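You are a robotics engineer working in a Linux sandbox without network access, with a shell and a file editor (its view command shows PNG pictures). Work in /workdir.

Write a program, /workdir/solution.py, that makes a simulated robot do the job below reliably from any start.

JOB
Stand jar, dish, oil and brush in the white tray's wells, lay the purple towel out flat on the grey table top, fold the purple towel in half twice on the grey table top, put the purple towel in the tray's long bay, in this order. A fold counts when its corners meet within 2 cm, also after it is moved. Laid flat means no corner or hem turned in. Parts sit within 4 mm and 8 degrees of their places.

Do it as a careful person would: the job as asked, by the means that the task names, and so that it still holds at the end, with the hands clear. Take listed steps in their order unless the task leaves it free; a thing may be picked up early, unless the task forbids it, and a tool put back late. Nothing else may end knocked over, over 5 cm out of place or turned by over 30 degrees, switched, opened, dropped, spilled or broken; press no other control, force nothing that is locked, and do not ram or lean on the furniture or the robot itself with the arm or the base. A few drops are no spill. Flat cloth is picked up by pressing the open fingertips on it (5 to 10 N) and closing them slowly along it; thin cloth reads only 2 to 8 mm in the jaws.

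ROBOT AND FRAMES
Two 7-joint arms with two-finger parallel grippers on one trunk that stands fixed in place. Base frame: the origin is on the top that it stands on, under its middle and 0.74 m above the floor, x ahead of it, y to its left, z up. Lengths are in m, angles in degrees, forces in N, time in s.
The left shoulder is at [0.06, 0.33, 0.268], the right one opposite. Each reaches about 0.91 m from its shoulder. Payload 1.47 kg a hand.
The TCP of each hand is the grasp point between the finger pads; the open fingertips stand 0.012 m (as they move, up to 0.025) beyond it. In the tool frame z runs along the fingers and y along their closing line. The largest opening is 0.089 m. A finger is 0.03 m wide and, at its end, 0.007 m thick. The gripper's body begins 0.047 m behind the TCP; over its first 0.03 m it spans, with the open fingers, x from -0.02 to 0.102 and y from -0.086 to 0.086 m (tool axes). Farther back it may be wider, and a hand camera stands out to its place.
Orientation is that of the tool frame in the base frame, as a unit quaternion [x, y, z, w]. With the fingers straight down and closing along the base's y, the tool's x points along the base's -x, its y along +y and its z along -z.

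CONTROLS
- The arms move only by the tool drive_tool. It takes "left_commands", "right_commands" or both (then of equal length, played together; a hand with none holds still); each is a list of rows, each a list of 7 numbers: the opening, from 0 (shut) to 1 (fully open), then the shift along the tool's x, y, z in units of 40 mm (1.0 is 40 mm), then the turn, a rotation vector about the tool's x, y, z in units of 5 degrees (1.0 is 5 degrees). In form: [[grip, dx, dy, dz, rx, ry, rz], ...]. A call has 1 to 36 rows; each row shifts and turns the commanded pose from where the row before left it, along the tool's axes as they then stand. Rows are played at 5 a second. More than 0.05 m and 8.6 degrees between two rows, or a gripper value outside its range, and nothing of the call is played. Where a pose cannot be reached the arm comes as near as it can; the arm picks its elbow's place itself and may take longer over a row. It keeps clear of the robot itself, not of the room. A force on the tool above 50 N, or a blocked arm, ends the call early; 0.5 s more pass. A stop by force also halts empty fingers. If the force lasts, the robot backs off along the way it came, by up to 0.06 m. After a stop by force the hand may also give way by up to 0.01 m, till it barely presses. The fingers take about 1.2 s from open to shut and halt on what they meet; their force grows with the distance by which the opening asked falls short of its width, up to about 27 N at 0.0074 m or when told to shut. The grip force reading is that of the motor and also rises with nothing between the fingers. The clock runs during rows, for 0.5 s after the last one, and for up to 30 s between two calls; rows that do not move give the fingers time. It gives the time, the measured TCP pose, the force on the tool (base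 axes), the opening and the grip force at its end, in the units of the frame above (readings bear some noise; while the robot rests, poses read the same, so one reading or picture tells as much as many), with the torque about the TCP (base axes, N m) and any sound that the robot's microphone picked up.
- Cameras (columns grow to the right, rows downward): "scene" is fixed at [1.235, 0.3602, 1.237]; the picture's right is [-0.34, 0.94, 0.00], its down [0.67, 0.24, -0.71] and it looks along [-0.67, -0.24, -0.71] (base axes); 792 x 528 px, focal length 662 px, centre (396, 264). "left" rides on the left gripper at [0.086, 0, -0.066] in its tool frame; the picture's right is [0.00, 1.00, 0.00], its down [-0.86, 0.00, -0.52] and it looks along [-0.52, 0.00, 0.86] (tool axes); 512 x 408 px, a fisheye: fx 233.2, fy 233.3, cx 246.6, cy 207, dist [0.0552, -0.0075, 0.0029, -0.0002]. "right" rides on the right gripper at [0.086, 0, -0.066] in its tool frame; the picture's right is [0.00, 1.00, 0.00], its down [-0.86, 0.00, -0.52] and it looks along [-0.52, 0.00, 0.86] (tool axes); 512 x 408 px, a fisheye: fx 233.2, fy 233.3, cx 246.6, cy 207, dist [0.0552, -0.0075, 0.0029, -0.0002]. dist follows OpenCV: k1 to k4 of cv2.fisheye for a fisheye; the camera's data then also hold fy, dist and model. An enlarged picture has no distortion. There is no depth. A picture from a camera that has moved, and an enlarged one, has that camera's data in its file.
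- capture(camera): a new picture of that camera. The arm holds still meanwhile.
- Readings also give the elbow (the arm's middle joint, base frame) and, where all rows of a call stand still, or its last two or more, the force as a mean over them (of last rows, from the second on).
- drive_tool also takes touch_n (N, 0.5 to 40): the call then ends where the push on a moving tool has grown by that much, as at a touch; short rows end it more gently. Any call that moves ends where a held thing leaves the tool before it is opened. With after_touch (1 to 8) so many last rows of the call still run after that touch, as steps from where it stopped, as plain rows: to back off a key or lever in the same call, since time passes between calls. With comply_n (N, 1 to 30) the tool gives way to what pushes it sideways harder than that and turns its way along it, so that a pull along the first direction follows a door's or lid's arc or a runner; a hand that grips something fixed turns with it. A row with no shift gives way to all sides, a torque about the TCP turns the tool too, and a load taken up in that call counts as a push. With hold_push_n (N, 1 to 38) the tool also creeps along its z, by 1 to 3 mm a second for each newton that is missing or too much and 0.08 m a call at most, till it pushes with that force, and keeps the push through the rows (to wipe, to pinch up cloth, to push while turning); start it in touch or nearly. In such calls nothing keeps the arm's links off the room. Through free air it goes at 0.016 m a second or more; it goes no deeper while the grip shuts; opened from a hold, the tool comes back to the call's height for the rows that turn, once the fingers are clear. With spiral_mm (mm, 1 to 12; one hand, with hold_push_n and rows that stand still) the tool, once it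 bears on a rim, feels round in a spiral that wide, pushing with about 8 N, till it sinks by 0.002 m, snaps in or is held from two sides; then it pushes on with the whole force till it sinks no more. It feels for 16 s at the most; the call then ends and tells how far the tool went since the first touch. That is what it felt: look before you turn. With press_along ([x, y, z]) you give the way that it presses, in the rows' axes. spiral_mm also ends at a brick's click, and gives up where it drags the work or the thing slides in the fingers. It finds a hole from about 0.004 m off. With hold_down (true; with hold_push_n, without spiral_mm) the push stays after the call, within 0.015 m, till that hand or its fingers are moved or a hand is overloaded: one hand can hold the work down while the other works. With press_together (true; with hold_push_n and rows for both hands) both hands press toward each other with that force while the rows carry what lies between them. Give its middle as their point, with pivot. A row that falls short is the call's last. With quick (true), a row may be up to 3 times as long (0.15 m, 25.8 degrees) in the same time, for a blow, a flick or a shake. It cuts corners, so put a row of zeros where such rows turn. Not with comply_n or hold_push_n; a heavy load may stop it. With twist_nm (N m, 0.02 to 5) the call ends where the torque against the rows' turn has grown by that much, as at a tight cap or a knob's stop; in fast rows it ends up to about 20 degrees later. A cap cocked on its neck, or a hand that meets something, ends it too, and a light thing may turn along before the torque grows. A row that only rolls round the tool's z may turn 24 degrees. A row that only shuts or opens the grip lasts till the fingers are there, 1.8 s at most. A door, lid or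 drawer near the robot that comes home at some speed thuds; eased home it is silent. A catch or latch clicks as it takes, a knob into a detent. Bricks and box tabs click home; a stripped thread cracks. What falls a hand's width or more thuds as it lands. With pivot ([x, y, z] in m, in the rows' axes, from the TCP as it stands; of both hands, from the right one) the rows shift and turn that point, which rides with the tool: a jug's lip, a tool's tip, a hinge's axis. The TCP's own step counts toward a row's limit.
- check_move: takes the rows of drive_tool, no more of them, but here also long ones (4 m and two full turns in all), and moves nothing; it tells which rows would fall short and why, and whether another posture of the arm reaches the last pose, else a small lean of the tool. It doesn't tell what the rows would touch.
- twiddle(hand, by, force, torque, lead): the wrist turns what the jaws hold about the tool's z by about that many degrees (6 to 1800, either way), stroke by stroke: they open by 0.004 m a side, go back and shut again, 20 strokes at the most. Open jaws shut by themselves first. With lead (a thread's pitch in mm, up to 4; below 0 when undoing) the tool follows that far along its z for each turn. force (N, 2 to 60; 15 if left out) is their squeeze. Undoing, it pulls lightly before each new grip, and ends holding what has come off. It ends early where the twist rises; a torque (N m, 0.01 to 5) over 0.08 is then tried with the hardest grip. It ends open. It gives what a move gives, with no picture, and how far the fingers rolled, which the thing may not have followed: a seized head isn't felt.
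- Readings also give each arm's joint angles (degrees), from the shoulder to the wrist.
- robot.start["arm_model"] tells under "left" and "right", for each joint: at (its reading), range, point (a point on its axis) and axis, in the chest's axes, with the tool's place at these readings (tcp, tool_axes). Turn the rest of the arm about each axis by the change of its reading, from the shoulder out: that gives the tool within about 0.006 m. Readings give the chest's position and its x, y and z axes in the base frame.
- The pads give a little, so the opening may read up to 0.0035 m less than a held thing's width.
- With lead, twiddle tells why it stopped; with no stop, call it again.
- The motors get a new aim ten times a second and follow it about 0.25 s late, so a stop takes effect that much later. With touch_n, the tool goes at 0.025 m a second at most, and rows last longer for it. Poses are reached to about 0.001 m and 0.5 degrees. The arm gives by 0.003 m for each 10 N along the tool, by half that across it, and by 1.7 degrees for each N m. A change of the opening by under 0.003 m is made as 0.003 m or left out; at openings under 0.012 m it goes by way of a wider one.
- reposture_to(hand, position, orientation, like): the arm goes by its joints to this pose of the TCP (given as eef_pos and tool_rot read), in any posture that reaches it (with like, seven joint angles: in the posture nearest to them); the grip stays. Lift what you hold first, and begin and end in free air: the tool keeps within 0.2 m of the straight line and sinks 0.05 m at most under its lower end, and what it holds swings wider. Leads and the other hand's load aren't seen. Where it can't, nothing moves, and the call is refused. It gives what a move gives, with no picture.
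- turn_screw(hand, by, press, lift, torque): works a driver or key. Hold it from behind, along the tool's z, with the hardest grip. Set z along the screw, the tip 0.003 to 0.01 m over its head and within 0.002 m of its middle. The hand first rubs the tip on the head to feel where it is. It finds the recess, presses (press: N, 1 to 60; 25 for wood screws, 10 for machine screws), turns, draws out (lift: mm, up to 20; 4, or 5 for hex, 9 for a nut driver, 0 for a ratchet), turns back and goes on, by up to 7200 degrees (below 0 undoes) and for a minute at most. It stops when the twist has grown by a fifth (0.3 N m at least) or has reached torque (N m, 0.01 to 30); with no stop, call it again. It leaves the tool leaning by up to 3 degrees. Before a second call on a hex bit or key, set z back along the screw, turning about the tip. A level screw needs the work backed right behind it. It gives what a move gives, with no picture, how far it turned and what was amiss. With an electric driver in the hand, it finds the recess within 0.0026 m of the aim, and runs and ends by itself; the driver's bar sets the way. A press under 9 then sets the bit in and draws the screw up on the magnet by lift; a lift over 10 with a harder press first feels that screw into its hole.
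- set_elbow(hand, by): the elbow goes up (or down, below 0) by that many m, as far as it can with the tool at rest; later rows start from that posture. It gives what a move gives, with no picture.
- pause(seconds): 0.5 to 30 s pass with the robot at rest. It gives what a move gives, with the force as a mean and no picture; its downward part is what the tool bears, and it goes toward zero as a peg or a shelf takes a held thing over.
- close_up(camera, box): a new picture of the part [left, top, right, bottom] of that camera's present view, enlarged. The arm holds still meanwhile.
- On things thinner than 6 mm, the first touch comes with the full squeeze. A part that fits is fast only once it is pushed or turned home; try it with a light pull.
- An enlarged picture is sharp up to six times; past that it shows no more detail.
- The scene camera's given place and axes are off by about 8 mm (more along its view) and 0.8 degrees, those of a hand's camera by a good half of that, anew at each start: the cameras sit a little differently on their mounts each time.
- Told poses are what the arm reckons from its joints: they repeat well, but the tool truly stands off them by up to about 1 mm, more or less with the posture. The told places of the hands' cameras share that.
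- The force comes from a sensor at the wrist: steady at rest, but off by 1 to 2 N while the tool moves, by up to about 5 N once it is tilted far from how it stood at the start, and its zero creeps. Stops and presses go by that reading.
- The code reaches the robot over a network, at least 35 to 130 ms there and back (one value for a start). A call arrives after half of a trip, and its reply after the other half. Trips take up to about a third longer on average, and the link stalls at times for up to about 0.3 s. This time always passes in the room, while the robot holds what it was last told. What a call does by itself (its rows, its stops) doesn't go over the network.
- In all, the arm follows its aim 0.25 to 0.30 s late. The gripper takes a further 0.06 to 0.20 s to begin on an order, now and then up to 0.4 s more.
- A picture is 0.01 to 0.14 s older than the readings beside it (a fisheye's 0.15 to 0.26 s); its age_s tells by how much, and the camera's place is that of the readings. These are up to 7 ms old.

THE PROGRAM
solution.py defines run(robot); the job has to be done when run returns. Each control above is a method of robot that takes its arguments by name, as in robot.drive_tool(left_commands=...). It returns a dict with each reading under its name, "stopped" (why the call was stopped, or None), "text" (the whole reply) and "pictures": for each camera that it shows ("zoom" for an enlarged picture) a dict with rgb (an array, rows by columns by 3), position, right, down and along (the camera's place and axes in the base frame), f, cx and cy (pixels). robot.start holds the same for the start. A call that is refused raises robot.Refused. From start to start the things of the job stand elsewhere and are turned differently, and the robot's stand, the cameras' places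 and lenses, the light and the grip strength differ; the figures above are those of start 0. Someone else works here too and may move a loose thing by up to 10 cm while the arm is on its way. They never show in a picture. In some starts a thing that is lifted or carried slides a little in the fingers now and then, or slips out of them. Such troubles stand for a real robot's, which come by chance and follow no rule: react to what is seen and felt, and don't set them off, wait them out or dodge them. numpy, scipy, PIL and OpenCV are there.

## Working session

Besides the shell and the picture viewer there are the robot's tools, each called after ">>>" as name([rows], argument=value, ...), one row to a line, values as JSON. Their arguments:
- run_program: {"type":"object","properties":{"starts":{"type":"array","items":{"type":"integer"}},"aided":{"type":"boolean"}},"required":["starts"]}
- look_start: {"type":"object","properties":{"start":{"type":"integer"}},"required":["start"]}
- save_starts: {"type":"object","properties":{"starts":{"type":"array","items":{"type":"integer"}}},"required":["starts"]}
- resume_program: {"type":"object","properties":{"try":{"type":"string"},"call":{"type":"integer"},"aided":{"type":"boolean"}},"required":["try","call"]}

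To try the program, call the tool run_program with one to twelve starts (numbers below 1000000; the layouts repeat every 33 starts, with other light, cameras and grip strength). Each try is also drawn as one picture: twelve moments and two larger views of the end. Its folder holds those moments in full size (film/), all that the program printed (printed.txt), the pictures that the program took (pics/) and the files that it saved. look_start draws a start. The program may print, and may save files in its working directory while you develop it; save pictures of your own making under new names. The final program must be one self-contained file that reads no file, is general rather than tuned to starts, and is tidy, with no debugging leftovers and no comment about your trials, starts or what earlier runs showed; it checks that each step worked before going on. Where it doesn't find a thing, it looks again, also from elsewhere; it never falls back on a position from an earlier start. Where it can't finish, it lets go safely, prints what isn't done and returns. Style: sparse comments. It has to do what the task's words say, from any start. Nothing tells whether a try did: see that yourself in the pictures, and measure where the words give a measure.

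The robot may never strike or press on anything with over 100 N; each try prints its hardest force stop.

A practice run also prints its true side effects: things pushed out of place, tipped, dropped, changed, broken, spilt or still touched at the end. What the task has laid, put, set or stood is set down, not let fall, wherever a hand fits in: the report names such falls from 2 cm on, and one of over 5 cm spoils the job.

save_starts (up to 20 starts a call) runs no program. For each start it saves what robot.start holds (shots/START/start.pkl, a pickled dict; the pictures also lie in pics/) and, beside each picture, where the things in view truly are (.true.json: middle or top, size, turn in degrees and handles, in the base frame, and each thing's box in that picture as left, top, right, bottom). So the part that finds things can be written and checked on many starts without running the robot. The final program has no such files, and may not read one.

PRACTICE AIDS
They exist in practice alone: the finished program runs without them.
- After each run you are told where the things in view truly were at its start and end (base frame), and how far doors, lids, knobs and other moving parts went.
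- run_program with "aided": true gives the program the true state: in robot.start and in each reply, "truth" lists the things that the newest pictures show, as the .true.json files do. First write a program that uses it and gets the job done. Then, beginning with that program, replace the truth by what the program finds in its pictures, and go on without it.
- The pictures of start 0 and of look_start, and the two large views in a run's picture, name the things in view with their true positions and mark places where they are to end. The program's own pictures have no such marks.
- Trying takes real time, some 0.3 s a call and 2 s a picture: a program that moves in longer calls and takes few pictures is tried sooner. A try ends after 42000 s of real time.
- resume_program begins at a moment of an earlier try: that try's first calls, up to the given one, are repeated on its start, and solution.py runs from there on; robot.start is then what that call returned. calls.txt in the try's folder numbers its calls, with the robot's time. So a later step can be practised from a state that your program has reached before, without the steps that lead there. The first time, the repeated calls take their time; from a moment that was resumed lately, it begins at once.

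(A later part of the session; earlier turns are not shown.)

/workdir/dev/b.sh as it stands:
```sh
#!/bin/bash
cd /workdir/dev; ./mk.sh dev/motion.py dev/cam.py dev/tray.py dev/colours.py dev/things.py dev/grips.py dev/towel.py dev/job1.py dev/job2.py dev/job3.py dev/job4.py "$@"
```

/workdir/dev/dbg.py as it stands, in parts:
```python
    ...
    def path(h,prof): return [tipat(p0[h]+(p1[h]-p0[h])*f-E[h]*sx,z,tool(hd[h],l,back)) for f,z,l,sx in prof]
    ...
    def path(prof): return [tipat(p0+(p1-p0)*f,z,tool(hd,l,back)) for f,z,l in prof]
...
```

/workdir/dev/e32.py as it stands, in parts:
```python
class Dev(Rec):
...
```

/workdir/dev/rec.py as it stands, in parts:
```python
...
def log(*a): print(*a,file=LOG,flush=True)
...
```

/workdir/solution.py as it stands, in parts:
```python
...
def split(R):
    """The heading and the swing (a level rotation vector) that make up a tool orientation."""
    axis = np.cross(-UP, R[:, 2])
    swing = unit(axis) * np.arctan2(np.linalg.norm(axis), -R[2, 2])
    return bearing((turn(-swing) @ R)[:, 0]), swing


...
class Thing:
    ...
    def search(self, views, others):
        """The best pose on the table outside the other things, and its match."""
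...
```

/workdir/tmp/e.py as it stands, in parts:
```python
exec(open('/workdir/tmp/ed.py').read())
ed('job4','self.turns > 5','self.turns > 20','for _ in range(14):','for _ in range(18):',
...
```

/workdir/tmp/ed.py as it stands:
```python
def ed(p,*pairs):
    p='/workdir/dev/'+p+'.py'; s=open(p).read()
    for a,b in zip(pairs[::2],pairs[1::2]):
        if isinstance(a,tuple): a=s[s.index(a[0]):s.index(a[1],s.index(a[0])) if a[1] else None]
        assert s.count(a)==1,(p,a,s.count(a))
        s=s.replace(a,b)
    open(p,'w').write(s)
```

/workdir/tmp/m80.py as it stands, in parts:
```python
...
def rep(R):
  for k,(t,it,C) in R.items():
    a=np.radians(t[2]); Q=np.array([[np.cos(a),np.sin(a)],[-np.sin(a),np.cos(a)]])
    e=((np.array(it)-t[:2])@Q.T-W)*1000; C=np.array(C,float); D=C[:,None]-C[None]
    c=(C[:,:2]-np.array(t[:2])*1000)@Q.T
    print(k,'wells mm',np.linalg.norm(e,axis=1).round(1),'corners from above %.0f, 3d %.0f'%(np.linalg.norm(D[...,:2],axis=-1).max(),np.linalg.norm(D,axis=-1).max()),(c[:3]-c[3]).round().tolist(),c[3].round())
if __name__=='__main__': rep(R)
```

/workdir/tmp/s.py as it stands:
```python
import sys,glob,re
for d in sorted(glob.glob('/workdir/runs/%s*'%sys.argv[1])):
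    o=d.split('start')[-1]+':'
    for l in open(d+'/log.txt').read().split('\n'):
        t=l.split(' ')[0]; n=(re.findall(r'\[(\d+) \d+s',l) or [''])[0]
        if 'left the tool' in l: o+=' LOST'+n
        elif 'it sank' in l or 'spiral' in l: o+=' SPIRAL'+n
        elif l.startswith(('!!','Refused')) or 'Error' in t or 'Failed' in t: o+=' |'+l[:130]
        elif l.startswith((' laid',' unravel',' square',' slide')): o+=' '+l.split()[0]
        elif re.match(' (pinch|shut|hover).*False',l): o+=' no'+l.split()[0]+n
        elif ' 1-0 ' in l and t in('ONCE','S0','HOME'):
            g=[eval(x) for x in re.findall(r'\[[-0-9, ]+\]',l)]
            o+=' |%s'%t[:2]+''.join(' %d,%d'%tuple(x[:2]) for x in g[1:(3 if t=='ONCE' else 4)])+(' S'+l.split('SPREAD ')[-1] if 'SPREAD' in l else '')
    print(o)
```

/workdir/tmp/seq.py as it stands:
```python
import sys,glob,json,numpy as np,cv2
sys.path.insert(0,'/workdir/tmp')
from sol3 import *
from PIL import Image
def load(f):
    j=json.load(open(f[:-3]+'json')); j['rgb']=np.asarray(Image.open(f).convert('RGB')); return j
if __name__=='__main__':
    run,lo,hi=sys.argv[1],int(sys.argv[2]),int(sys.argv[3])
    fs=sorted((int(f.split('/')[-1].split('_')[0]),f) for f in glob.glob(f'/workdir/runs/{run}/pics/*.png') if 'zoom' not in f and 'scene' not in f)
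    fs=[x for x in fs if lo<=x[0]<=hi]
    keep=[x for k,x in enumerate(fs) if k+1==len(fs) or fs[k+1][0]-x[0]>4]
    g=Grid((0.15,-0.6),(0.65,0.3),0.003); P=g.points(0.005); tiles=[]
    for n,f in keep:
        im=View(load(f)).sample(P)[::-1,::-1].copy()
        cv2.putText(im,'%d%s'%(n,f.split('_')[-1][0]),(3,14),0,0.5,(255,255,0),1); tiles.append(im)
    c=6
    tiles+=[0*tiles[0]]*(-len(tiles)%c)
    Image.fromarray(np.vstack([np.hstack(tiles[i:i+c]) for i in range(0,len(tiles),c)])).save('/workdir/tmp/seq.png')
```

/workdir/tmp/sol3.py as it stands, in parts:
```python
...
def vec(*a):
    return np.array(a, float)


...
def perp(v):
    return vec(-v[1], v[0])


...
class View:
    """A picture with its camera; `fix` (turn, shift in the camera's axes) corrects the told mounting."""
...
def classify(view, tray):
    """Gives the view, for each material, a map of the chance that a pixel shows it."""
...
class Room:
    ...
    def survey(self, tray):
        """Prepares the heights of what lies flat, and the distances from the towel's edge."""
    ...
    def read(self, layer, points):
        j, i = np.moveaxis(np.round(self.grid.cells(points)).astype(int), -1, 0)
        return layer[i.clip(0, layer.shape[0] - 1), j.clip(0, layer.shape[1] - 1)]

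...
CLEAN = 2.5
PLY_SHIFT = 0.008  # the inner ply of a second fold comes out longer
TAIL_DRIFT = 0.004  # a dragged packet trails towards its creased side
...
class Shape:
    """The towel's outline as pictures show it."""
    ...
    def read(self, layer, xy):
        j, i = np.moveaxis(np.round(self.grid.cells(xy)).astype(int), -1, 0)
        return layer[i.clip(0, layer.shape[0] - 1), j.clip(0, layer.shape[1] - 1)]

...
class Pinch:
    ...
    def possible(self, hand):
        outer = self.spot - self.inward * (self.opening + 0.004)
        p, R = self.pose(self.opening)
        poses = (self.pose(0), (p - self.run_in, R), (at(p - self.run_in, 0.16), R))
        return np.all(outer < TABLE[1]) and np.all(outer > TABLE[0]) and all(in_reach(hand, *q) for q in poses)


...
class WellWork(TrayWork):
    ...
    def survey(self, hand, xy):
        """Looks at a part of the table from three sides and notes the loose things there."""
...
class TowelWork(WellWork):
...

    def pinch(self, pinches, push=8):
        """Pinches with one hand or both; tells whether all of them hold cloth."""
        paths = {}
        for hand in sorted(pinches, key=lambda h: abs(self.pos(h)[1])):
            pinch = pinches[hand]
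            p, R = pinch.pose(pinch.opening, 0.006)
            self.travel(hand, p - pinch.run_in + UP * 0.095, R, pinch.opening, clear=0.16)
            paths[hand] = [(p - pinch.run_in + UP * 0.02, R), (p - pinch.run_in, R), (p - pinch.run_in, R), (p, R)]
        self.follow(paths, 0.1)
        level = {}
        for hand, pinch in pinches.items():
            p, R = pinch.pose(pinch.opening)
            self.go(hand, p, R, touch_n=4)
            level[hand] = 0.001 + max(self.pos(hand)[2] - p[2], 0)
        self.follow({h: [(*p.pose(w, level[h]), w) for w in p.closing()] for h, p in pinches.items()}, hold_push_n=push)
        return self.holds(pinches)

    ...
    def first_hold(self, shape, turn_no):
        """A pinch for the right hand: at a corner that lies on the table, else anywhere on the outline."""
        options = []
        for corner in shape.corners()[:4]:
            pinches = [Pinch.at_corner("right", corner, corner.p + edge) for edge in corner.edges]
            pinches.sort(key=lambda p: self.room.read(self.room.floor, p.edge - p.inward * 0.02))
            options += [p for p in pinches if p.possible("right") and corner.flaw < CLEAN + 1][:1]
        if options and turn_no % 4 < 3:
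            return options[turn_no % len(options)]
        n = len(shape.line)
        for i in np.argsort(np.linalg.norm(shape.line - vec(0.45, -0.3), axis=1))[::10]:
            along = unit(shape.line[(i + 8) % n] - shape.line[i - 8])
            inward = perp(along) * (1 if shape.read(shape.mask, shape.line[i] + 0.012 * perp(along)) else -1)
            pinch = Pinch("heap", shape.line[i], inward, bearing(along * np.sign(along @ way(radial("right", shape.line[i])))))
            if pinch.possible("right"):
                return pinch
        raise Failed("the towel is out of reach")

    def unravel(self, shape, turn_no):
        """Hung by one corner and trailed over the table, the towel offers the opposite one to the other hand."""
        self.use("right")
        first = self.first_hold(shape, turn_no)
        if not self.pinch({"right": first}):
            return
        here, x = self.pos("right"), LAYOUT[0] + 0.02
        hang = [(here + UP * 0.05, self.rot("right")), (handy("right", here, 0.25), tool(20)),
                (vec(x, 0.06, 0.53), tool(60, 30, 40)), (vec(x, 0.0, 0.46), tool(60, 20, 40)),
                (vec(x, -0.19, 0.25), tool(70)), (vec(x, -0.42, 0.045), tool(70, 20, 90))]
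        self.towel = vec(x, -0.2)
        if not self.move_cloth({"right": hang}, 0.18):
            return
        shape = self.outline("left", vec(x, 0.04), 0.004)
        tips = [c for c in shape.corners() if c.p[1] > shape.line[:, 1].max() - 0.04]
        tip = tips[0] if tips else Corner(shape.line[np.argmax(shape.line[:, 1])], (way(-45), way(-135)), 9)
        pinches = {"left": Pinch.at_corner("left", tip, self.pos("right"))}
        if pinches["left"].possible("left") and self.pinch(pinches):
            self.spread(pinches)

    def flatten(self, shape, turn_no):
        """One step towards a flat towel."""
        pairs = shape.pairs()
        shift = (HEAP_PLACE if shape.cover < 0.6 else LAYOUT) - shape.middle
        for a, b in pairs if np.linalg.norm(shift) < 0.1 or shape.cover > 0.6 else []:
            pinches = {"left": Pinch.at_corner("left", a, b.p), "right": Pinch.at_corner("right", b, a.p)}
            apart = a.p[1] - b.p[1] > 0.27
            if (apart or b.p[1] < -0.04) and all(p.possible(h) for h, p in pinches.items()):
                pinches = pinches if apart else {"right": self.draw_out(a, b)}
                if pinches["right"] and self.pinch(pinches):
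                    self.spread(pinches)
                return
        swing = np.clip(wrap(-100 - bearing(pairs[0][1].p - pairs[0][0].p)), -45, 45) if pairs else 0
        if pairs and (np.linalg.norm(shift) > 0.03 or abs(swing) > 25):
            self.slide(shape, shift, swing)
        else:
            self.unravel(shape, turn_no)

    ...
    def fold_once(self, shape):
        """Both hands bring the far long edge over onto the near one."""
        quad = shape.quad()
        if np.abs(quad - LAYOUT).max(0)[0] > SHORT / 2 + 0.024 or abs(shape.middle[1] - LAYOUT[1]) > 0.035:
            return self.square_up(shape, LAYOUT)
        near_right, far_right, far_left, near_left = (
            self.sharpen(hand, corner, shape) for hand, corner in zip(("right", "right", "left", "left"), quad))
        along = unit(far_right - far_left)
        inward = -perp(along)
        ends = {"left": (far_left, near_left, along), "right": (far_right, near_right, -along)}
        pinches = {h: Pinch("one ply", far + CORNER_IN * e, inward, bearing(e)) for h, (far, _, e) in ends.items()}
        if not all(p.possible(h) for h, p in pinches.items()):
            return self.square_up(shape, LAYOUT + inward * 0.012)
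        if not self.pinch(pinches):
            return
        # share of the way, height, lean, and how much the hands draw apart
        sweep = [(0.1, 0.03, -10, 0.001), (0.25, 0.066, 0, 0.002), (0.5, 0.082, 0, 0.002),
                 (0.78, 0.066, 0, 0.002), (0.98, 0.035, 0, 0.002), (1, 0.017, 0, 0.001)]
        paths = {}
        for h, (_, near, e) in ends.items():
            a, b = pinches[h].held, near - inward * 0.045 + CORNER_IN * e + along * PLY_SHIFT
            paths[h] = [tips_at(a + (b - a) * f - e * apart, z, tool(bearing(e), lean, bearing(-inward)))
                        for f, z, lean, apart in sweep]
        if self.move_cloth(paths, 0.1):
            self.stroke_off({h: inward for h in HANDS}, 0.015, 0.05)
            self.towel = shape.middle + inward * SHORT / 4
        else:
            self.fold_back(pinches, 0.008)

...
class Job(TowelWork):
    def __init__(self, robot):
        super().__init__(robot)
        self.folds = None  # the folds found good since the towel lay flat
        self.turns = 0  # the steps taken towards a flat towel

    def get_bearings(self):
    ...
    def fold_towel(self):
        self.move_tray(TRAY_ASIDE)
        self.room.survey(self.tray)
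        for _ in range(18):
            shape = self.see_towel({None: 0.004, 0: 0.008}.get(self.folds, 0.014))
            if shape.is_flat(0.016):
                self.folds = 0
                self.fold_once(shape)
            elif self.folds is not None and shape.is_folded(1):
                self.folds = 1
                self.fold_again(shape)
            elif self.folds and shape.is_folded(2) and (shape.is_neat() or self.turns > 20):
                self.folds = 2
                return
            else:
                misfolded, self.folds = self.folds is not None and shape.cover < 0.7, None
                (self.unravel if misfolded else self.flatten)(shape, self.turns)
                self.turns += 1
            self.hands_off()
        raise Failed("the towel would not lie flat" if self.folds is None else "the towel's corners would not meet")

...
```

View /workdir/tmp/a.png

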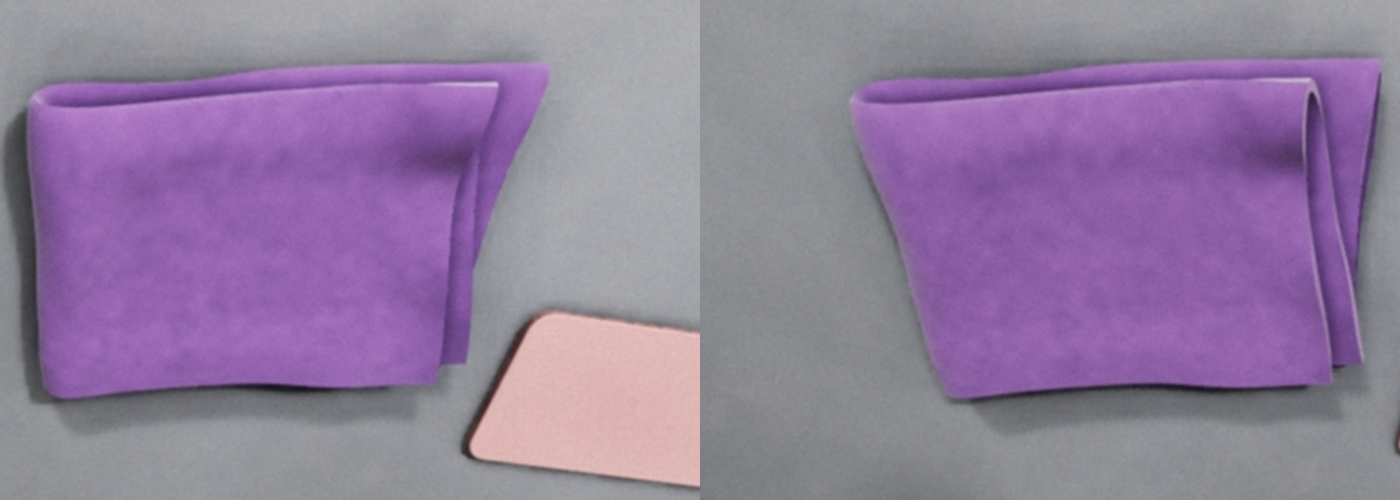

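```bash
cd /workdir && cat > tmp/m81.py <<'E'
import sys; sys.path.insert(0,'/workdir/tmp')
from m80 import *
R2={
2024:([.339,.303,-110],[[.487,.319],[.468,.267],[.452,.226],[.439,.186]],[[225,405,22],[211,396,19],[220,400,13],[222,401,7]]),
2025:([.437,.255,0],[[.371,.388],[.427,.388],[.472,.388],[.512,.389]],[[379,115,27],[379,108,21],[381,109,13],[378,114,7]]),
2026:([.408,.284,32],[[.282,.363],[.331,.394],[.367,.416],[.403,.439]],[[420,144,26],[424,139,21],[429,139,13],[426,143,7]]),
2027:([.393,.221,-100],[[.536,.264],[.526,.209],[.518,.165],[.512,.124]],[[278,326,22],[261,319,16],[275,315,12],[277,312,7]]),
2028:([.324,.263,1],[[.259,.397],[.315,.398],[.36,.399],[.4,.399]],[[263,126,28],[262,125,21],[261,123,13],[258,132,7]]),
2029:([.357,.272,-2],[[.297,.409],[.353,.407],[.399,.406],[.439,.405]],[[286,137,28],[287,134,21],[291,136,13],[286,145,7]]),
2030:([.389,.267,-118],[[.537,.262],[.511,.212],[.489,.173],[.471,.136]],[[286,383,26],[277,383,21],[280,383,14],[286,384,7]]),
2031:([.356,.309,155],[[.358,.16],[.308,.185],[.267,.204],[.231,.22]],[[472,405,28],[474,409,20],[470,412,13],[470,404,7]]),
2032:([.382,.299,-16],[[.356,.445],[.41,.43],[.453,.418],[.493,.407]],[[282,179,28],[281,173,21],[283,172,13],[284,179,7]]),
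2034:([.346,.266,-161],[[.451,.161],[.399,.143],[.356,.129],[.317,.113]],[[353,422,24],[350,425,18],[347,423,12],[351,418,7]]),
2037:([.437,.318,-154],[[.554,.227],[.504,.202],[.465,.182],[.428,.164]],[[426,473,29],[422,482,20],[421,479,13],[424,476,7]]),
}
rep(R2)
X=[]
for k,(t,it,C) in {**R,**R2}.items():
    a=np.radians(t[2]); Q=np.array([[np.cos(a),np.sin(a)],[-np.sin(a),np.cos(a)]]); c=np.array(C)[:,:2]@Q.T
    X.append([c[0]-c[1],c[3]-c[2],c[0]-c[3],c[1]-c[2]])
X=np.array(X); print('pairs top-2nd, bottom-3rd, top-bottom, 2nd-3rd'); print(X.mean(0).round(1).tolist(),X.std(0).round(1).tolist(),np.linalg.norm(X,axis=-1).max(0).round())
E
python3 tmp/m81.py | sed 's/corners from above//' | cut -c1-190; python3 tmp/s.py 077 | grep -oE "\|ON[^|]*" | tr '\n' ' '; grep -h "^ONCE" runs/07[0-7]*/log.txt | sed -E 's/.*1-0/1-0/; s/ c0.*//' | tr '\n' ';' | cut -c1-1300
```

```text
2024 wells mm [0.9 1.4 2.3 1. ]  17, 3d 17 [[-5.0, 1.0], [8.0, -9.0], [2.0, -2.0]] [ -52. -143.]
2025 wells mm [1.  1.  1.  1.4]  7, 3d 20 [[1.0, 1.0], [1.0, -6.0], [3.0, -5.0]] [ -59. -141.]
2026 wells mm [0.8 2.3 1.1 2.2]  10, 3d 20 [[-5.0, 4.0], [-4.0, -2.0], [0.0, -5.0]] [ -59. -129.]
2027 wells mm [2.2 2.3 2.6 1.5]  18, 3d 21 [[-14.0, -1.0], [-4.0, -17.0], [-3.0, -2.0]] [ -69. -130.]
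2028 wells mm [3.2 3.2 3.3 2.9]  9, 3d 22 [[5.0, -6.0], [4.0, -7.0], [3.0, -9.0]] [ -68. -130.]
2029 wells mm [1.8 1.8 2.7 3.1]  11, 3d 22 [[0.0, -8.0], [1.0, -11.0], [5.0, -9.0]] [ -67. -129.]
2030 wells mm [0.1 0.6 0.6 1.5]  9, 3d 19 [[1.0, 0.0], [5.0, -7.0], [4.0, -5.0]] [ -55. -146.]
2031 wells mm [1.2 0.3 0.4 0.6]  8, 3d 21 [[-1.0, -2.0], [-2.0, -6.0], [3.0, -7.0]] [ -63. -134.]
2032 wells mm [0.3 0.7 1.1 1.7]  7, 3d 21 [[-2.0, -1.0], [-1.0, -7.0], [1.0, -7.0]] [ -61. -142.]
2034 wells mm [0.5 1.2 0.9 2.5]  7, 3d 18 [[-3.0, -3.0], [-1.0, -7.0], [2.0, -6.0]] [ -54. -142.]
2037 wells mm [0.3 0.7 2.2 1.5]  10, 3d 22 [[-0.0, 4.0], [-1.0, -6.0], [1.0, -4.0]] [ -58. -148.]
pairs top-2nd, bottom-3rd, top-bottom, 2nd-3rd
[[-2.6, 7.3], [-1.9, 5.0], [-2.5, 1.1], [-1.8, -1.2]] [[4.0, 3.8], [2.3, 2.4], [4.6, 5.3], [3.0, 4.1]] [18. 10. 14. 15.]
|ON 7,-6 -3,-5  |ON -2,-13 3,-6 unravel LOST198 unravel unravel nopinch262 unravel laid laid  |ON 7,4 -2,7  |ON -2,-10 1,-6 unravel LOST231 laid slide unravel LOST357 laid LOST401 laid unravel nopinch425 unravel laid laid slide  |ON -2,14 6,3  |ON -2,-9 1,-4 unravel unravel nopinch251 unravel laid laid  |ON 4,-8 -5,-9 unravel LOST433 laid slide LOST451 laid  |ON -9,7 -1,9  |ON 12,9 0,5 unravel laid laid  |ON 6,-7 -12,-9  |ON -3,-13 3,-7 unravel nopinch195 unravel laid laid  |ON 1,-2 -4,-13  |ON -7,-9 0,-7  |ON -2,-11 4,-8 unravel laid laid  |ON 5,-9 -3,-10  1-0 [-1, -12, 6] 2-3 [2, -9, 11];1-0 [-3, -11, 5] 2-3 [3, -6, 12];1-0 [1, -12, 6] 2-3 [6, -8, 11];1-0 [-2, -13, 6] 2-3 [5, -7, 13];1-0 [0, -11, 6] 2-3 [4, -6, 11];1-0 [15, 11, -13] 2-3 [0, 6, -11];1-0 [-4, -14, 6] 2-3 [4, -10, 11];1-0 [0, -12, 19] 2-3 [3, -7, 11];1-0 [-1, -8, 6] 2-3 [0, -2, 11];1-0 [12, 8, -11] 2-3 [-7, 6, -2];1-0 [7, -6, 8] 2-3 [-3, -5, 4];1-0 [-2, -13, 6] 2-3 [3, -6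, 11];1-0 [7, 4, -12] 2-3 [-2, 7, -14];1-0 [-2, -10, 15] 2-3 [1, -6, 11];1-0 [-2, 14, -5] 2-3 [6, 3, -7];1-0 [-2, -9, 15] 2-3 [1, -4, 12];1-0 [4, -8, 12] 2-3 [-5, -9, 12];1-0 [-9, 7, -12] 2-3 [-1, 9, -9];1-0 [12, 9, -13] 2-3 [0, 5, -10];1-0 [6, -7, 13] 2-3 [-12, -9, 8];1-0 [-3, -13, 6] 2-3 [3, -7, 12];1-0 [1, -2, 15] 2-3 [-4, -13, 12];1-0 [-7, -9, 18] 2-3 [0, -7, 9];1-0 [-2, -11, 14] 2-3 [4, -8, 11];1-0 [5, -9, 5] 2-3 [-3, -10, 6];
```

```bash
cd /workdir && python3 - <<'E'
exec(open('/workdir/tmp/ed.py').read())
ed('job4','''        self.turns = 0  # the steps taken towards a flat towel
''','''        self.covers = []  # how far the towel lay open before each step towards a flat one
''','''(shape.is_neat() or self.turns > 20)''','''(shape.is_neat() or len(self.covers) > 20)''',
'''                (self.unravel if misfolded else self.flatten)(shape, self.turns)
                self.turns += 1
''','''                self.covers.append(shape.cover)
                stuck = len(self.covers) > 3 and np.ptp(self.covers[-4:]) < 0.06
                (self.unravel if misfolded or stuck else self.flatten)(shape, len(self.covers) - 1)
''')
ed('job3','''    def pinch(self, pinches, push=8):
''','''    def has_room(self, hand, pinch):
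        """Whether a pinch is in reach and its outer finger comes down on the bare table."""
        outer = pinch.spot - pinch.inward * (pinch.opening + 0.007)
        spots = [outer + perp(pinch.inward) * s - pinch.run_in[:2] * f for s in (-0.015, 0.015) for f in (0, 1)]
        return pinch.possible(hand) and not self.room.read(self.room.floor, np.array(spots)).any()

    def pinch(self, pinches, push=8):
''','''            pinches.sort(key=lambda p: self.room.read(self.room.floor, p.edge - p.inward * 0.02))
            options += [p for p in pinches if p.possible("right") and corner.flaw < CLEAN + 1][:1]
''','''            options += [p for p in pinches if self.has_room("right", p) and corner.flaw < CLEAN + 1][:1]
''','''            if pinch.possible("right"):
                return pinch
        raise''','''            if self.has_room("right", pinch):
                return pinch
        raise''','''        if pinches["left"].possible("left") and self.pinch(pinches):''','''        if self.has_room("left", pinches["left"]) and self.pinch(pinches):''',
'''(apart or b.p[1] < -0.04) and all(p.possible(h) for''','''(apart or b.p[1] < -0.04) and all(self.has_room(h, p) for''',
'''near - inward * 0.045 +''','''near - inward * 0.044 +''')
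ed('towel','PLY_SHIFT = 0.008','PLY_SHIFT = 0.009')
E
dev/b.sh dev/job5.py; cp solution.py dev/final_v4.py; cp solution.py tmp/sol3.py; grep -n "self.turns" solution.py
cat > tmp/c.py <<'E'
import sys; sys.path.insert(0,'/workdir/tmp')
from seq import *
o=[]
for a,b in ((1078,1081),(1091,1095),(1105,1108),(1123,1126),(1136,1139),(1149,1152),(1163,1166)):
    s=Shape([classify(View(load(f'/workdir/runs/081_start2040/pics/{n}_right.png')),None) for n in (a,b)],0.004); o.append(round(float(s.cover),3))
print(o)
E
python3 tmp/c.py
cat > dev/v7.py <<'E'
ITEMS=False; LIMIT=3000
FORCE={}
def vary(A,k):
    A.k=k; FORCE[2]=1; A.survey('right',vec(0.26,-0.38)); A.room.things={}
_if=Shape.is_neat
def is_neat(s):
    r=_if(s); log('NEAT',r)
    if FORCE.pop(2,0): log('FORCED',2); return False
    return r
Shape.is_neat=is_neat
Dev.tidy_up=lambda A:None
ASKEW=False
E
dev/b.sh dev/base.py dev/rec.py dev/e32.py dev/v7.py
```

```text
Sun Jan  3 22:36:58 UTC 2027
[0.378, 0.378, 0.37, 0.321, 0.32, 0.319, 0.318]
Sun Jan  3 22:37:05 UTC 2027
```

>>> run_program(starts=[27,60,93,14,7,11,40,5], aided=true)

```text
start 27: the program ran to its end; ended at 858 s after 473 calls; force stops 0; side effects: none; picture: runs/082_start27/film.png
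truly, at the start (base frame, m): manicure tray middle [0.314, 0.195, 0.009], turned -82.0 degrees; hand cream jar middle [0.247, -0.271, 0.025], turned 167.0 degrees; dappen dish middle [0.221, -0.358, 0.019], turned 116.0 degrees; cuticle oil bottle middle [0.307, -0.391, 0.044], turned -162.0 degrees; dust brush middle [0.304, -0.503, 0.038], turned 114.0 degrees; purple towel middle [0.44, -0.302, 0.022], its own corners [[0.355, -0.234, 0.027], [0.565, -0.258, 0.004], [0.448, -0.415, 0.003], [0.432, -0.226, 0.007]], 27% lying open; grey table top top [0.225, -0.05, 0.0], turned 90.0 degrees; tray's long bay top [0.278, 0.19, 0.004], turned -82.0 degrees; care board middle [0.277, -0.352, 0.003], turned 81.0 degrees
truly, at the end (base frame, m): manicure tray middle [0.368, 0.301, 0.009], turned -1.0 degrees; hand cream jar middle [0.247, -0.271, 0.025], turned 167.0 degrees; dappen dish middle [0.221, -0.358, 0.019], turned 116.0 degrees; cuticle oil bottle middle [0.307, -0.391, 0.044], turned -162.0 degrees; dust brush middle [0.304, -0.503, 0.038], turned 114.0 degrees; purple towel middle [0.362, 0.266, 0.016], its own corners [[0.294, 0.174, 0.025], [0.291, 0.168, 0.02], [0.301, 0.163, 0.014], [0.295, 0.166, 0.009]], 28% lying open; grey table top top [0.225, -0.05, 0.0], turned 90.0 degrees; tray's long bay top [0.367, 0.265, 0.004], turned -1.0 degrees; care board middle [0.277, -0.352, 0.003], turned 81.0 degrees
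truly, parts that move: pink order box inner wall turns from 90 (shut) to 0 (open) degrees: -0 at the start, -0 to -0 on the way, -0 at the end

start 60: the program ran to its end; ended at 858 s after 467 calls; force stops 0; side effects: none; picture: runs/082_start60/film.png
truly, at the start (base frame, m): manicure tray middle [0.314, 0.195, 0.009], turned -82.0 degrees; hand cream jar middle [0.247, -0.271, 0.025], turned 167.0 degrees; dappen dish middle [0.221, -0.358, 0.019], turned 116.0 degrees; cuticle oil bottle middle [0.307, -0.391, 0.044], turned -162.0 degrees; dust brush middle [0.304, -0.503, 0.038], turned 114.0 degrees; purple towel middle [0.44, -0.302, 0.022], its own corners [[0.355, -0.234, 0.027], [0.565, -0.258, 0.004], [0.448, -0.415, 0.003], [0.432, -0.226, 0.007]], 27% lying open; grey table top top [0.225, -0.05, 0.0], turned 90.0 degrees; tray's long bay top [0.278, 0.19, 0.004], turned -82.0 degrees
truly, at the end (base frame, m): manicure tray middle [0.358, 0.266, 0.009], turned 2.0 degrees; hand cream jar middle [0.247, -0.271, 0.025], turned 167.0 degrees; dappen dish middle [0.221, -0.358, 0.019], turned 116.0 degrees; cuticle oil bottle middle [0.307, -0.391, 0.044], turned -162.0 degrees; dust brush middle [0.304, -0.503, 0.038], turned 114.0 degrees; purple towel middle [0.361, 0.235, 0.016], its own corners [[0.298, 0.133, 0.007], [0.308, 0.124, 0.014], [0.294, 0.133, 0.018], [0.308, 0.137, 0.032]], 27% lying open; grey table top top [0.225, -0.05, 0.0], turned 90.0 degrees; tray's long bay top [0.359, 0.23, 0.004], turned 2.0 degrees; care board middle [0.277, -0.352, 0.003], turned 81.0 degrees

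start 93: the program ran to its end; ended at 882 s after 487 calls; force stops 0; side effects: none; picture: runs/082_start93/film.png
truly, at the start (base frame, m): manicure tray middle [0.314, 0.195, 0.009], turned -82.0 degrees; hand cream jar middle [0.247, -0.271, 0.025], turned 167.0 degrees; dappen dish middle [0.221, -0.358, 0.019], turned 116.0 degrees; cuticle oil bottle middle [0.307, -0.391, 0.044], turned -162.0 degrees; dust brush middle [0.304, -0.503, 0.038], turned 114.0 degrees; purple towel middle [0.44, -0.302, 0.022], its own corners [[0.355, -0.234, 0.027], [0.565, -0.258, 0.004], [0.448, -0.415, 0.003], [0.432, -0.226, 0.007]], 27% lying open; grey table top top [0.225, -0.05, 0.0], turned 90.0 degrees; tray's long bay top [0.278, 0.19, 0.004], turned -82.0 degrees
truly, at the end (base frame, m): manicure tray middle [0.37, 0.28, 0.009], turned 0.0 degrees; hand cream jar middle [0.247, -0.271, 0.025], turned 167.0 degrees; dappen dish middle [0.221, -0.358, 0.019], turned 116.0 degrees; cuticle oil bottle middle [0.307, -0.391, 0.044], turned -162.0 degrees; dust brush middle [0.304, -0.503, 0.038], turned 114.0 degrees; purple towel middle [0.369, 0.241, 0.016], its own corners [[0.305, 0.149, 0.027], [0.304, 0.136, 0.025], [0.311, 0.133, 0.013], [0.314, 0.138, 0.007]], 28% lying open; grey table top top [0.225, -0.05, 0.0], turned 90.0 degrees; tray's long bay top [0.37, 0.244, 0.004], turned 0.0 degrees; care board middle [0.277, -0.352, 0.003], turned 81.0 degrees

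start 14: the program ran to its end; ended at 2097 s after 1112 calls; force stops 0; side effects: none; picture: runs/082_start14/film.png
truly, at the start (base frame, m): manicure tray middle [0.393, 0.223, 0.009], turned -100.0 degrees; hand cream jar middle [0.292, -0.235, 0.025], turned 140.0 degrees; dappen dish middle [0.239, -0.367, 0.021], turned 35.0 degrees; cuticle oil bottle middle [0.356, -0.312, 0.013], turned -75.0 degrees; dust brush middle [0.309, -0.501, 0.012], turned 8.0 degrees; purple towel middle [0.475, -0.396, 0.022], its own corners [[0.413, -0.305, 0.027], [0.607, -0.389, 0.004], [0.45, -0.506, 0.003], [0.489, -0.321, 0.007]], 27% lying open; grey table top top [0.225, -0.05, 0.0], turned 90.0 degrees; tray's long bay top [0.358, 0.229, 0.004], turned -100.0 degrees
truly, at the end (base frame, m): manicure tray middle [0.367, 0.291, 0.009], turned -2.0 degrees; hand cream jar middle [0.281, -0.333, 0.025], turned 132.0 degrees; dappen dish middle [0.227, -0.378, 0.021], turned 38.0 degrees; cuticle oil bottle middle [0.346, -0.322, 0.013], turned 127.0 degrees; dust brush middle [0.31, -0.507, 0.012], turned 12.0 degrees; purple towel middle [0.363, 0.259, 0.016], its own corners [[0.293, 0.162, 0.007], [0.299, 0.152, 0.01], [0.287, 0.168, 0.016], [0.295, 0.169, 0.03]], 27% lying open; grey table top top [0.225, -0.05, 0.0], turned 90.0 degrees; tray's long bay top [0.366, 0.255, 0.004], turned -2.0 degrees; care board middle [0.257, -0.352, 0.003], turned 106.0 degrees

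start 7: the program ran to its end; ended at 903 s after 507 calls; force stops 0; side effects: none; picture: runs/082_start7/film.png
truly, at the start (base frame, m): manicure tray middle [0.397, 0.309, 0.009], turned 33.0 degrees; hand cream jar middle [0.214, -0.238, 0.024], turned 135.0 degrees; dappen dish middle [0.239, -0.335, 0.021], turned 76.0 degrees; cuticle oil bottle middle [0.34, -0.42, 0.013], turned -91.0 degrees; dust brush middle [0.216, -0.474, 0.044], turned -154.0 degrees; purple towel middle [0.471, -0.399, 0.022], its own corners [[0.374, -0.348, 0.027], [0.585, -0.331, 0.004], [0.501, -0.508, 0.003], [0.448, -0.326, 0.007]], 27% lying open; grey table top top [0.225, -0.05, 0.0], turned 90.0 degrees; tray's long bay top [0.416, 0.278, 0.004], turned 33.0 degrees; care board middle [0.242, -0.37, 0.003], turned 91.0 degrees
truly, at the end (base frame, m): manicure tray middle [0.345, 0.277, 0.009], turned 0.0 degrees; hand cream jar middle [0.168, -0.168, 0.019], turned 138.0 degrees; dappen dish middle [0.239, -0.335, 0.021], turned 76.0 degrees; cuticle oil bottle middle [0.34, -0.421, 0.013], turned -91.0 degrees; dust brush middle [0.216, -0.474, 0.044], turned -154.0 degrees; purple towel middle [0.344, 0.243, 0.016], its own corners [[0.266, 0.152, 0.018], [0.274, 0.158, 0.029], [0.277, 0.144, 0.009], [0.277, 0.137, 0.016]], 28% lying open; grey table top top [0.225, -0.05, 0.0], turned 90.0 degrees; tray's long bay top [0.345, 0.241, 0.004], turned 0.0 degrees; care board middle [0.242, -0.37, 0.003], turned 91.0 degrees

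start 11: the program ran to its end; ended at 1398 s after 767 calls; force stops 0; side effects: none; picture: runs/082_start11/film.png
truly, at the start (base frame, m): manicure tray middle [0.339, 0.3, 0.009], turned -110.0 degrees; hand cream jar middle [0.287, -0.246, 0.025], turned -173.0 degrees; dappen dish middle [0.237, -0.384, 0.021], turned -84.0 degrees; cuticle oil bottle middle [0.174, -0.322, 0.013], turned 94.0 degrees; dust brush middle [0.267, -0.531, 0.012], turned 13.0 degrees; purple towel middle [0.468, -0.441, 0.022], its own corners [[0.39, -0.364, 0.027], [0.596, -0.411, 0.004], [0.463, -0.554, 0.003], [0.468, -0.365, 0.007]], 27% lying open; grey table top top [0.225, -0.05, 0.0], turned 90.0 degrees; tray's long bay top [0.305, 0.312, 0.004], turned -110.0 degrees; care board middle [0.272, -0.368, 0.003], turned 91.0 degrees
truly, at the end (base frame, m): manicure tray middle [0.333, 0.271, 0.009], turned 4.0 degrees; hand cream jar middle [0.266, -0.274, 0.025], turned 155.0 degrees; dappen dish middle [0.237, -0.384, 0.021], turned -84.0 degrees; cuticle oil bottle middle [0.174, -0.322, 0.013], turned 94.0 degrees; dust brush middle [0.267, -0.531, 0.012], turned 13.0 degrees; purple towel middle [0.335, 0.236, 0.017], its own corners [[0.273, 0.118, 0.023], [0.301, 0.132, 0.026], [0.267, 0.143, 0.007], [0.272, 0.134, 0.015]], 28% lying open; grey table top top [0.225, -0.05, 0.0], turned 90.0 degrees; tray's long bay top [0.336, 0.235, 0.004], turned 4.0 degrees; care board middle [0.272, -0.368, 0.003], turned 91.0 degrees

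start 40: the program ran to its end; ended at 940 s after 522 calls; force stops 0; side effects: none; picture: runs/082_start40/film.png
truly, at the start (base frame, m): manicure tray middle [0.397, 0.309, 0.009], turned 33.0 degrees; hand cream jar middle [0.214, -0.238, 0.024], turned 135.0 degrees; dappen dish middle [0.239, -0.335, 0.021], turned 76.0 degrees; cuticle oil bottle middle [0.34, -0.42, 0.013], turned -91.0 degrees; dust brush middle [0.216, -0.474, 0.044], turned -154.0 degrees; purple towel middle [0.471, -0.399, 0.022], its own corners [[0.374, -0.348, 0.027], [0.585, -0.332, 0.004], [0.501, -0.508, 0.003], [0.448, -0.326, 0.007]], 27% lying open; grey table top top [0.225, -0.05, 0.0], turned 90.0 degrees; tray's long bay top [0.416, 0.278, 0.004], turned 33.0 degrees; care board middle [0.242, -0.37, 0.003], turned 91.0 degrees
truly, at the end (base frame, m): manicure tray middle [0.364, 0.279, 0.009], turned 1.0 degrees; hand cream jar middle [0.214, -0.238, 0.024], turned 135.0 degrees; dappen dish middle [0.239, -0.335, 0.021], turned 76.0 degrees; cuticle oil bottle middle [0.34, -0.42, 0.013], turned -91.0 degrees; dust brush middle [0.216, -0.474, 0.044], turned -154.0 degrees; purple towel middle [0.366, 0.239, 0.016], its own corners [[0.309, 0.143, 0.026], [0.307, 0.131, 0.02], [0.313, 0.13, 0.014], [0.309, 0.137, 0.007]], 28% lying open; grey table top top [0.225, -0.05, 0.0], turned 90.0 degrees; tray's long bay top [0.365, 0.243, 0.004], turned 1.0 degrees; care board middle [0.242, -0.37, 0.003], turned 91.0 degrees

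start 5: the program ran to its end; ended at 1116 s after 623 calls; force stops 0; side effects: none; picture: runs/082_start5/film.png
truly, at the start (base frame, m): manicure tray middle [0.352, 0.275, 0.009], turned -164.0 degrees; hand cream jar middle [0.303, -0.233, 0.024], turned 0.0 degrees; dappen dish middle [0.294, -0.327, 0.021], turned -174.0 degrees; cuticle oil bottle middle [0.236, -0.318, 0.044], turned 121.0 degrees; dust brush middle [0.242, -0.455, 0.044], turned 85.0 degrees; purple towel middle [0.446, -0.392, 0.022], its own corners [[0.361, -0.324, 0.027], [0.571, -0.348, 0.004], [0.454, -0.505, 0.003], [0.438, -0.317, 0.007]], 27% lying open; grey table top top [0.225, -0.05, 0.0], turned 90.0 degrees; tray's long bay top [0.342, 0.31, 0.004], turned -164.0 degrees; care board middle [0.25, -0.36, 0.003], turned 85.0 degrees
truly, at the end (base frame, m): manicure tray middle [0.346, 0.27, 0.009], turned 2.0 degrees; hand cream jar middle [0.277, -0.3, 0.025], turned -18.0 degrees; dappen dish middle [0.286, -0.342, 0.021], turned -165.0 degrees; cuticle oil bottle middle [0.226, -0.323, 0.044], turned 124.0 degrees; dust brush middle [0.239, -0.459, 0.044], turned 89.0 degrees; purple towel middle [0.334, 0.235, 0.016], its own corners [[0.257, 0.137, 0.016], [0.259, 0.145, 0.009], [0.252, 0.157, 0.028], [0.251, 0.148, 0.021]], 27% lying open; grey table top top [0.225, -0.05, 0.0], turned 90.0 degrees; tray's long bay top [0.347, 0.234, 0.004], turned 2.0 degrees; care board middle [0.242, -0.365, 0.003], turned 88.0 degrees
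```

```bash
cd /workdir && cp dev/final_v4.py solution.py; for r in runs/082_*; do echo ${r#*start} $(grep -oE "^FORCED .|^NEAT .|^FLAT|^ONCE| unravel| slide| square| laid ....|^!! failed.*|cloth.*False|pinch.*False|^REP r2.*3d|^STOWED.*" $r/log.txt | sed -E 's/ \[.*\] False/-F/; s/REP r2.*xy/gap/; s/ 3d//; s/STOWED.*SPREAD/END/' | cut -c1-70); done
```

```text
11 slide laid 0.36 FLAT square FLAT ONCE NEAT T FORCED 2 unravel unravel unravel laid 0.43 laid 0.36 cloth-F slide unravel cloth-F laid 0.00 unravel pinch-F unravel laid 0.33 slide laid 0.36 laid 0.37 !! failed [584 1079s 36m] fold_towel the towel would not lie flat @ [' FLAT square FLAT ONCE NEAT T END 36
14 slide slide slide unravel cloth-F laid 0.00 unravel laid 0.31 laid 0.36 FLAT ONCE NEAT T FORCED 2 unravel pinch-F unravel unravel laid 0.41 laid 0.36 laid 0.36 laid 0.36 FLAT ONCE NEAT F unravel unravel laid 0.43 laid 0.38 FLAT !! failed [644 1228s 40m] fold_towel the towel's corners would not mee ONCE NEAT F unravel pinch-F unravel pinch-F unravel laid 0.26 slide laid 0.36 unravel laid 0.43 laid 0.36 unravel laid 0.39 laid 0.39 FLAT ONCE NEAT F END 20
27 slide laid 0.35 FLAT ONCE NEAT T FORCED 2 unravel unravel cloth-F laid 0.00 unravel laid 0.43 laid 0.38 FLAT ONCE NEAT T END 13
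40 slide cloth-F laid 0.00 laid 0.36 FLAT ONCE NEAT F FORCED 2 unravel slide cloth-F unravel laid 0.43 laid 0.36 FLAT ONCE NEAT T END 14
5 slide laid 0.36 FLAT ONCE NEAT T FORCED 2 unravel pinch-F unravel pinch-F unravel laid 0.43 laid 0.36 FLAT unravel slide laid 0.40 laid 0.37 FLAT ONCE NEAT T END 21
60 slide laid 0.35 FLAT ONCE NEAT T FORCED 2 unravel laid 0.43 laid 0.36 laid 0.36 laid 0.36 FLAT ONCE NEAT T END 17
7 slide laid 0.37 FLAT ONCE NEAT T FORCED 2 unravel cloth-F unravel unravel laid 0.43 laid 0.39 laid 0.36 FLAT ONCE NEAT T END 21
93 slide laid 0.35 FLAT ONCE NEAT T FORCED 2 unravel cloth-F laid 0.00 laid 0.41 unravel laid 0.41 laid 0.36 FLAT ONCE NEAT T END 17
```

```bash
cd /workdir; cmp solution.py dev/final_v4.py && echo same; cat > tmp/neat.py <<'E'
import glob,re,numpy as np
rows=[]
for f in sorted(glob.glob('/workdir/runs/06[89]*/log.txt')+glob.glob('/workdir/runs/0[78]*/log.txt')):
    L=open(f).read().split('\n'); nflat=0; lays=0
    for i,l in enumerate(L):
        lays+=l.startswith(' laid')
        if l.startswith('REP r1'):
            o=[x for x in L[i+1:i+6] if x.startswith('outline')][:2]
            if len(o)<2: continue
            m=re.search(r'size \[(\d+), (\d+)\].*dent (\d+).*spread (\d+)',o[1])
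            rest=L[i+1:]; nxt=[x for x in rest if x.startswith(('REP r1','STOWED'))][:1]
            end=int(nxt[0].split('SPREAD ')[1]) if nxt and nxt[0].startswith('STOWED') else -1
            rows.append((lays>1,int(m[1])-137,int(m[2])-207,int(m[3]),int(m[4]),end,f.split('/')[-2].replace('_start','_')[1:]))
for first in (False,True):
    print('re-laid' if first else 'first lay')
    print('; '.join('%d,%d,%d>%d/%s'%(r[1:5]+(r[5] if r[5]>0 else '-',))+(' '+r[6] if max(r[4:6])>17 else '') for r in sorted(rows,key=lambda r:r[4]) if r[0]==first))
E
python3 tmp/neat.py; for s in 11 5 7; do grep -E "^ONCE|^REP|^S0|^STOWED" runs/082_start$s/log.txt | tail -6 | cut -c1-120 | sed 's/ mid.*//'; done
```

```text
same
first lay
8,8,5>7/9; 10,4,5>7/9; 10,6,4>7/9; 11,7,6>7/9; 9,8,6>8/10; 12,5,6>8/8; 13,6,7>8/15; 11,7,5>9/9; 14,4,6>9/8; 11,1,5>9/13; 9,5,6>9/10; 14,5,7>9/12; 10,6,6>9/9; 11,5,6>10/12; 4,3,8>10/-; 7,4,5>10/10; 11,4,7>10/17; 11,7,6>11/11; 12,7,6>11/16; 11,7,6>12/10; 10,6,6>12/11; 11,7,5>13/13; 10,6,6>13/13; 11,7,9>14/14; 11,8,9>15/19 68_6; 63,66,49>213/- 70_6
re-laid
11,8,6>14/18 70_6; 10,15,7>20/20 70_23; 10,5,13>22/25 69_17
ONCE [177 319s 8m] z [3, 17, 14, 3] 1-0 [1, -11, 14] 2-3 [4, -6, 11] c0 [298, 227, 3] c3 [299, -193, 3]
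ONCE [655 1198s 39m] z [3, 8, 3, 16] 1-0 [35, 17, 5] 2-3 [-5, 6, -13] c0 [259, 208, 3] c3 [299, -200, 16]
S0 [738 1350s 43m] z [21, 23, 3, 11] 1-0 [35, 7, 2] 2-3 [-4, 7, -8] 0-3 [-1, -11, 10] SPREAD 40
STOWED [766 1395s 45m] z [23, 26, 7, 15] 1-0 [29, 12, 3] 2-3 [-4, 9, -8] 0-3 [0, -16, 8] SPREAD 36
ONCE [160 291s 7m] z [3, 9, 14, 3] 1-0 [-2, -13, 6] 2-3 [1, -5, 11] c0 [308, 207, 3] c3 [307, -212, 3]
ONCE [511 918s 26m] z [13, 6, 7, 19] 1-0 [1, 8, -7] 2-3 [3, 13, -12] c0 [295, -201, 13] c3 [296, 208, 19]
S0 [594 1068s 30m] z [9, 3, 22, 15] 1-0 [1, 10, -6] 2-3 [2, 5, 7] 0-3 [4, -11, -6] SPREAD 16
STOWED [622 1112s 32m] z [16, 9, 28, 21] 1-0 [2, 8, -7] 2-3 [1, 9, 7] 0-3 [6, -11, -5] SPREAD 21
ONCE [172 314s 8m] z [3, 8, 14, 3] 1-0 [-4, -12, 5] 2-3 [2, -6, 11] c0 [303, 196, 3] c3 [302, -224, 3]
ONCE [395 708s 21m] z [17, 3, 7, 18] 1-0 [8, 15, -14] 2-3 [0, 6, -11] c0 [281, 213, 17] c3 [286, -195, 18]
S0 [478 857s 24m] z [16, 24, 5, 12] 1-0 [9, 4, 8] 2-3 [2, 5, -7] 0-3 [-8, 9, 4] SPREAD 13
STOWED [506 900s 25m] z [18, 29, 9, 16] 1-0 [8, 6, 11] 2-3 [0, 7, -7] 0-3 [-11, 15, 2] SPREAD 21
```

```bash
cd /workdir && cat > tmp/neat.py <<'E'
import glob,re,numpy as np
rows=[]
for f in sorted(glob.glob('/workdir/runs/07[1-7]*/log.txt')+glob.glob('/workdir/runs/08*/log.txt')):
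    L=open(f).read().split('\n'); lays=0
    for i,l in enumerate(L):
        lays+=l.startswith(' laid')
        if l.startswith('ONCE'):
            o=[x for x in L[i+1:] if x.startswith('outline')][:2]
            if len(o)<2: continue
            m=re.search(r'size \[(\d+), (\d+)\].*dent (\d+).*spread (\d+)',o[1])
            if not m or int(m[4])>80: continue
            p=re.search(r'size \[(\d+), (\d+)\].*dent (\d+)',[x for x in L[:i] if x.startswith('outline')][-1])
            g=[eval(x) for x in re.findall(r'\[[-0-9, ]+\]',l)]; g1=max(np.hypot(*g[1][:2]),np.hypot(*g[2][:2]))
            nxt=[x for x in L[i+1:] if x.startswith(('ONCE','STOWED'))][:1]
            end=int(nxt[0].split('SPREAD ')[1]) if nxt and nxt[0].startswith('STOWED') else -1
            rows.append((lays>1,int(m[1])-137,int(m[2])-207,int(m[3]),int(m[4]),end,f.split('/')[-2].replace('_start','_')[1:],int(p[1])-137,int(p[2])-415,int(p[3]),g1))
for first in (False,True):
    print('re-laid' if first else 'first lay')
    print('; '.join('%d,%d,%d>%d/%s'%(r[1:5]+(r[5] if r[5]>0 else '-',))+(' %s (once %d,%d,%d>%d)'%r[6:] if max(r[4:6])>17 else '') for r in sorted(rows,key=lambda r:r[4]) if r[0]==first))
E
python3 tmp/neat.py
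```

```text
first lay
10,5,6>6/-; 10,5,6>6/-; 10,7,6>7/-; 12,7,6>7/-; 8,5,5>7/-; 8,5,5>8/-; 13,6,7>8/-; 10,8,5>9/-; 12,5,7>9/-; 9,7,7>12/-; 11,8,6>14/-
re-laid
11,-1,9>10/19 77_27 (once 5,14,7>13); 8,3,6>10/14; 10,7,5>11/13; 9,5,10>11/16; 14,8,7>11/13; 10,10,8>12/17; 15,4,9>13/17; 14,11,8>13/21 82_7 (once 7,12,11>17); 16,8,9>14/18 77_12 (once 3,18,6>14); 13,5,12>14/20 82_14 (once 4,19,9>17); 15,4,10>15/17; 14,6,12>16/21 77_0 (once 6,23,7>9); 18,3,10>16/21 82_5 (once 6,17,8>13); 10,12,7>17/-; 10,6,10>17/19 77_9 (once 4,17,8>10); 19,5,13>20/36 77_14 (once 6,20,10>11); 10,6,11>21/- 82_14 (once 5,19,10>11); 15,10,17>23/- 82_14 (once 4,10,12>13); 10,12,9>23/- 82_40 (once 5,14,6>22); 17,9,9>39/- 82_14 (once 13,24,14>39); 12,9,10>40/36 82_11 (once 11,17,16>38); 12,32,12>75/- 77_14 (once 7,20,10>10)
```

```bash
cd /workdir && python3 - <<'E'
import glob,re,numpy as np,collections
rows=[]
for f in sorted(glob.glob('/workdir/runs/0[678]*/log.txt')):
    L=open(f).read().split('\n')
    for i,l in enumerate(L):
        if l.startswith('ONCE'):
            p=re.search(r'size \[(\d+), (\d+)\].*dent (\d+)',[x for x in L[:i] if x.startswith('outline')][-1])
            g=[eval(x) for x in re.findall(r'\[[-0-9, ]+\]',l)]; g1=max(np.hypot(*g[1][:2]),np.hypot(*g[2][:2]))
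            rows.append((int(p[1])-137,int(p[3]),int(g1)))
d=collections.defaultdict(list)
for w,de,g in rows: d[w].append(g)
for w in sorted(d): print('width+',w,len(d[w]),sorted(d[w])[-5:])
d=collections.defaultdict(list)
for w,de,g in rows: d[max(de,9)].append(g)
for w in sorted(d): print('dent',w,len(d[w]),sorted(d[w])[-5:])
E
```

```text
width+ 1 1 [13]
width+ 2 3 [13, 23, 23]
width+ 3 6 [12, 12, 12, 13, 14]
width+ 4 12 [12, 12, 13, 15, 17]
width+ 5 15 [13, 13, 15, 22, 23]
width+ 6 16 [15, 15, 15, 17, 18]
width+ 7 17 [17, 17, 17, 20, 22]
width+ 8 12 [11, 12, 12, 12, 19]
width+ 9 3 [10, 11, 11]
width+ 11 1 [38]
width+ 13 1 [39]
dent 9 69 [17, 17, 17, 18, 22]
dent 10 7 [11, 13, 13, 13, 19]
dent 11 4 [15, 17, 17, 20]
dent 12 1 [13]
dent 14 3 [22, 23, 39]
dent 15 2 [23, 23]
dent 16 1 [38]
```

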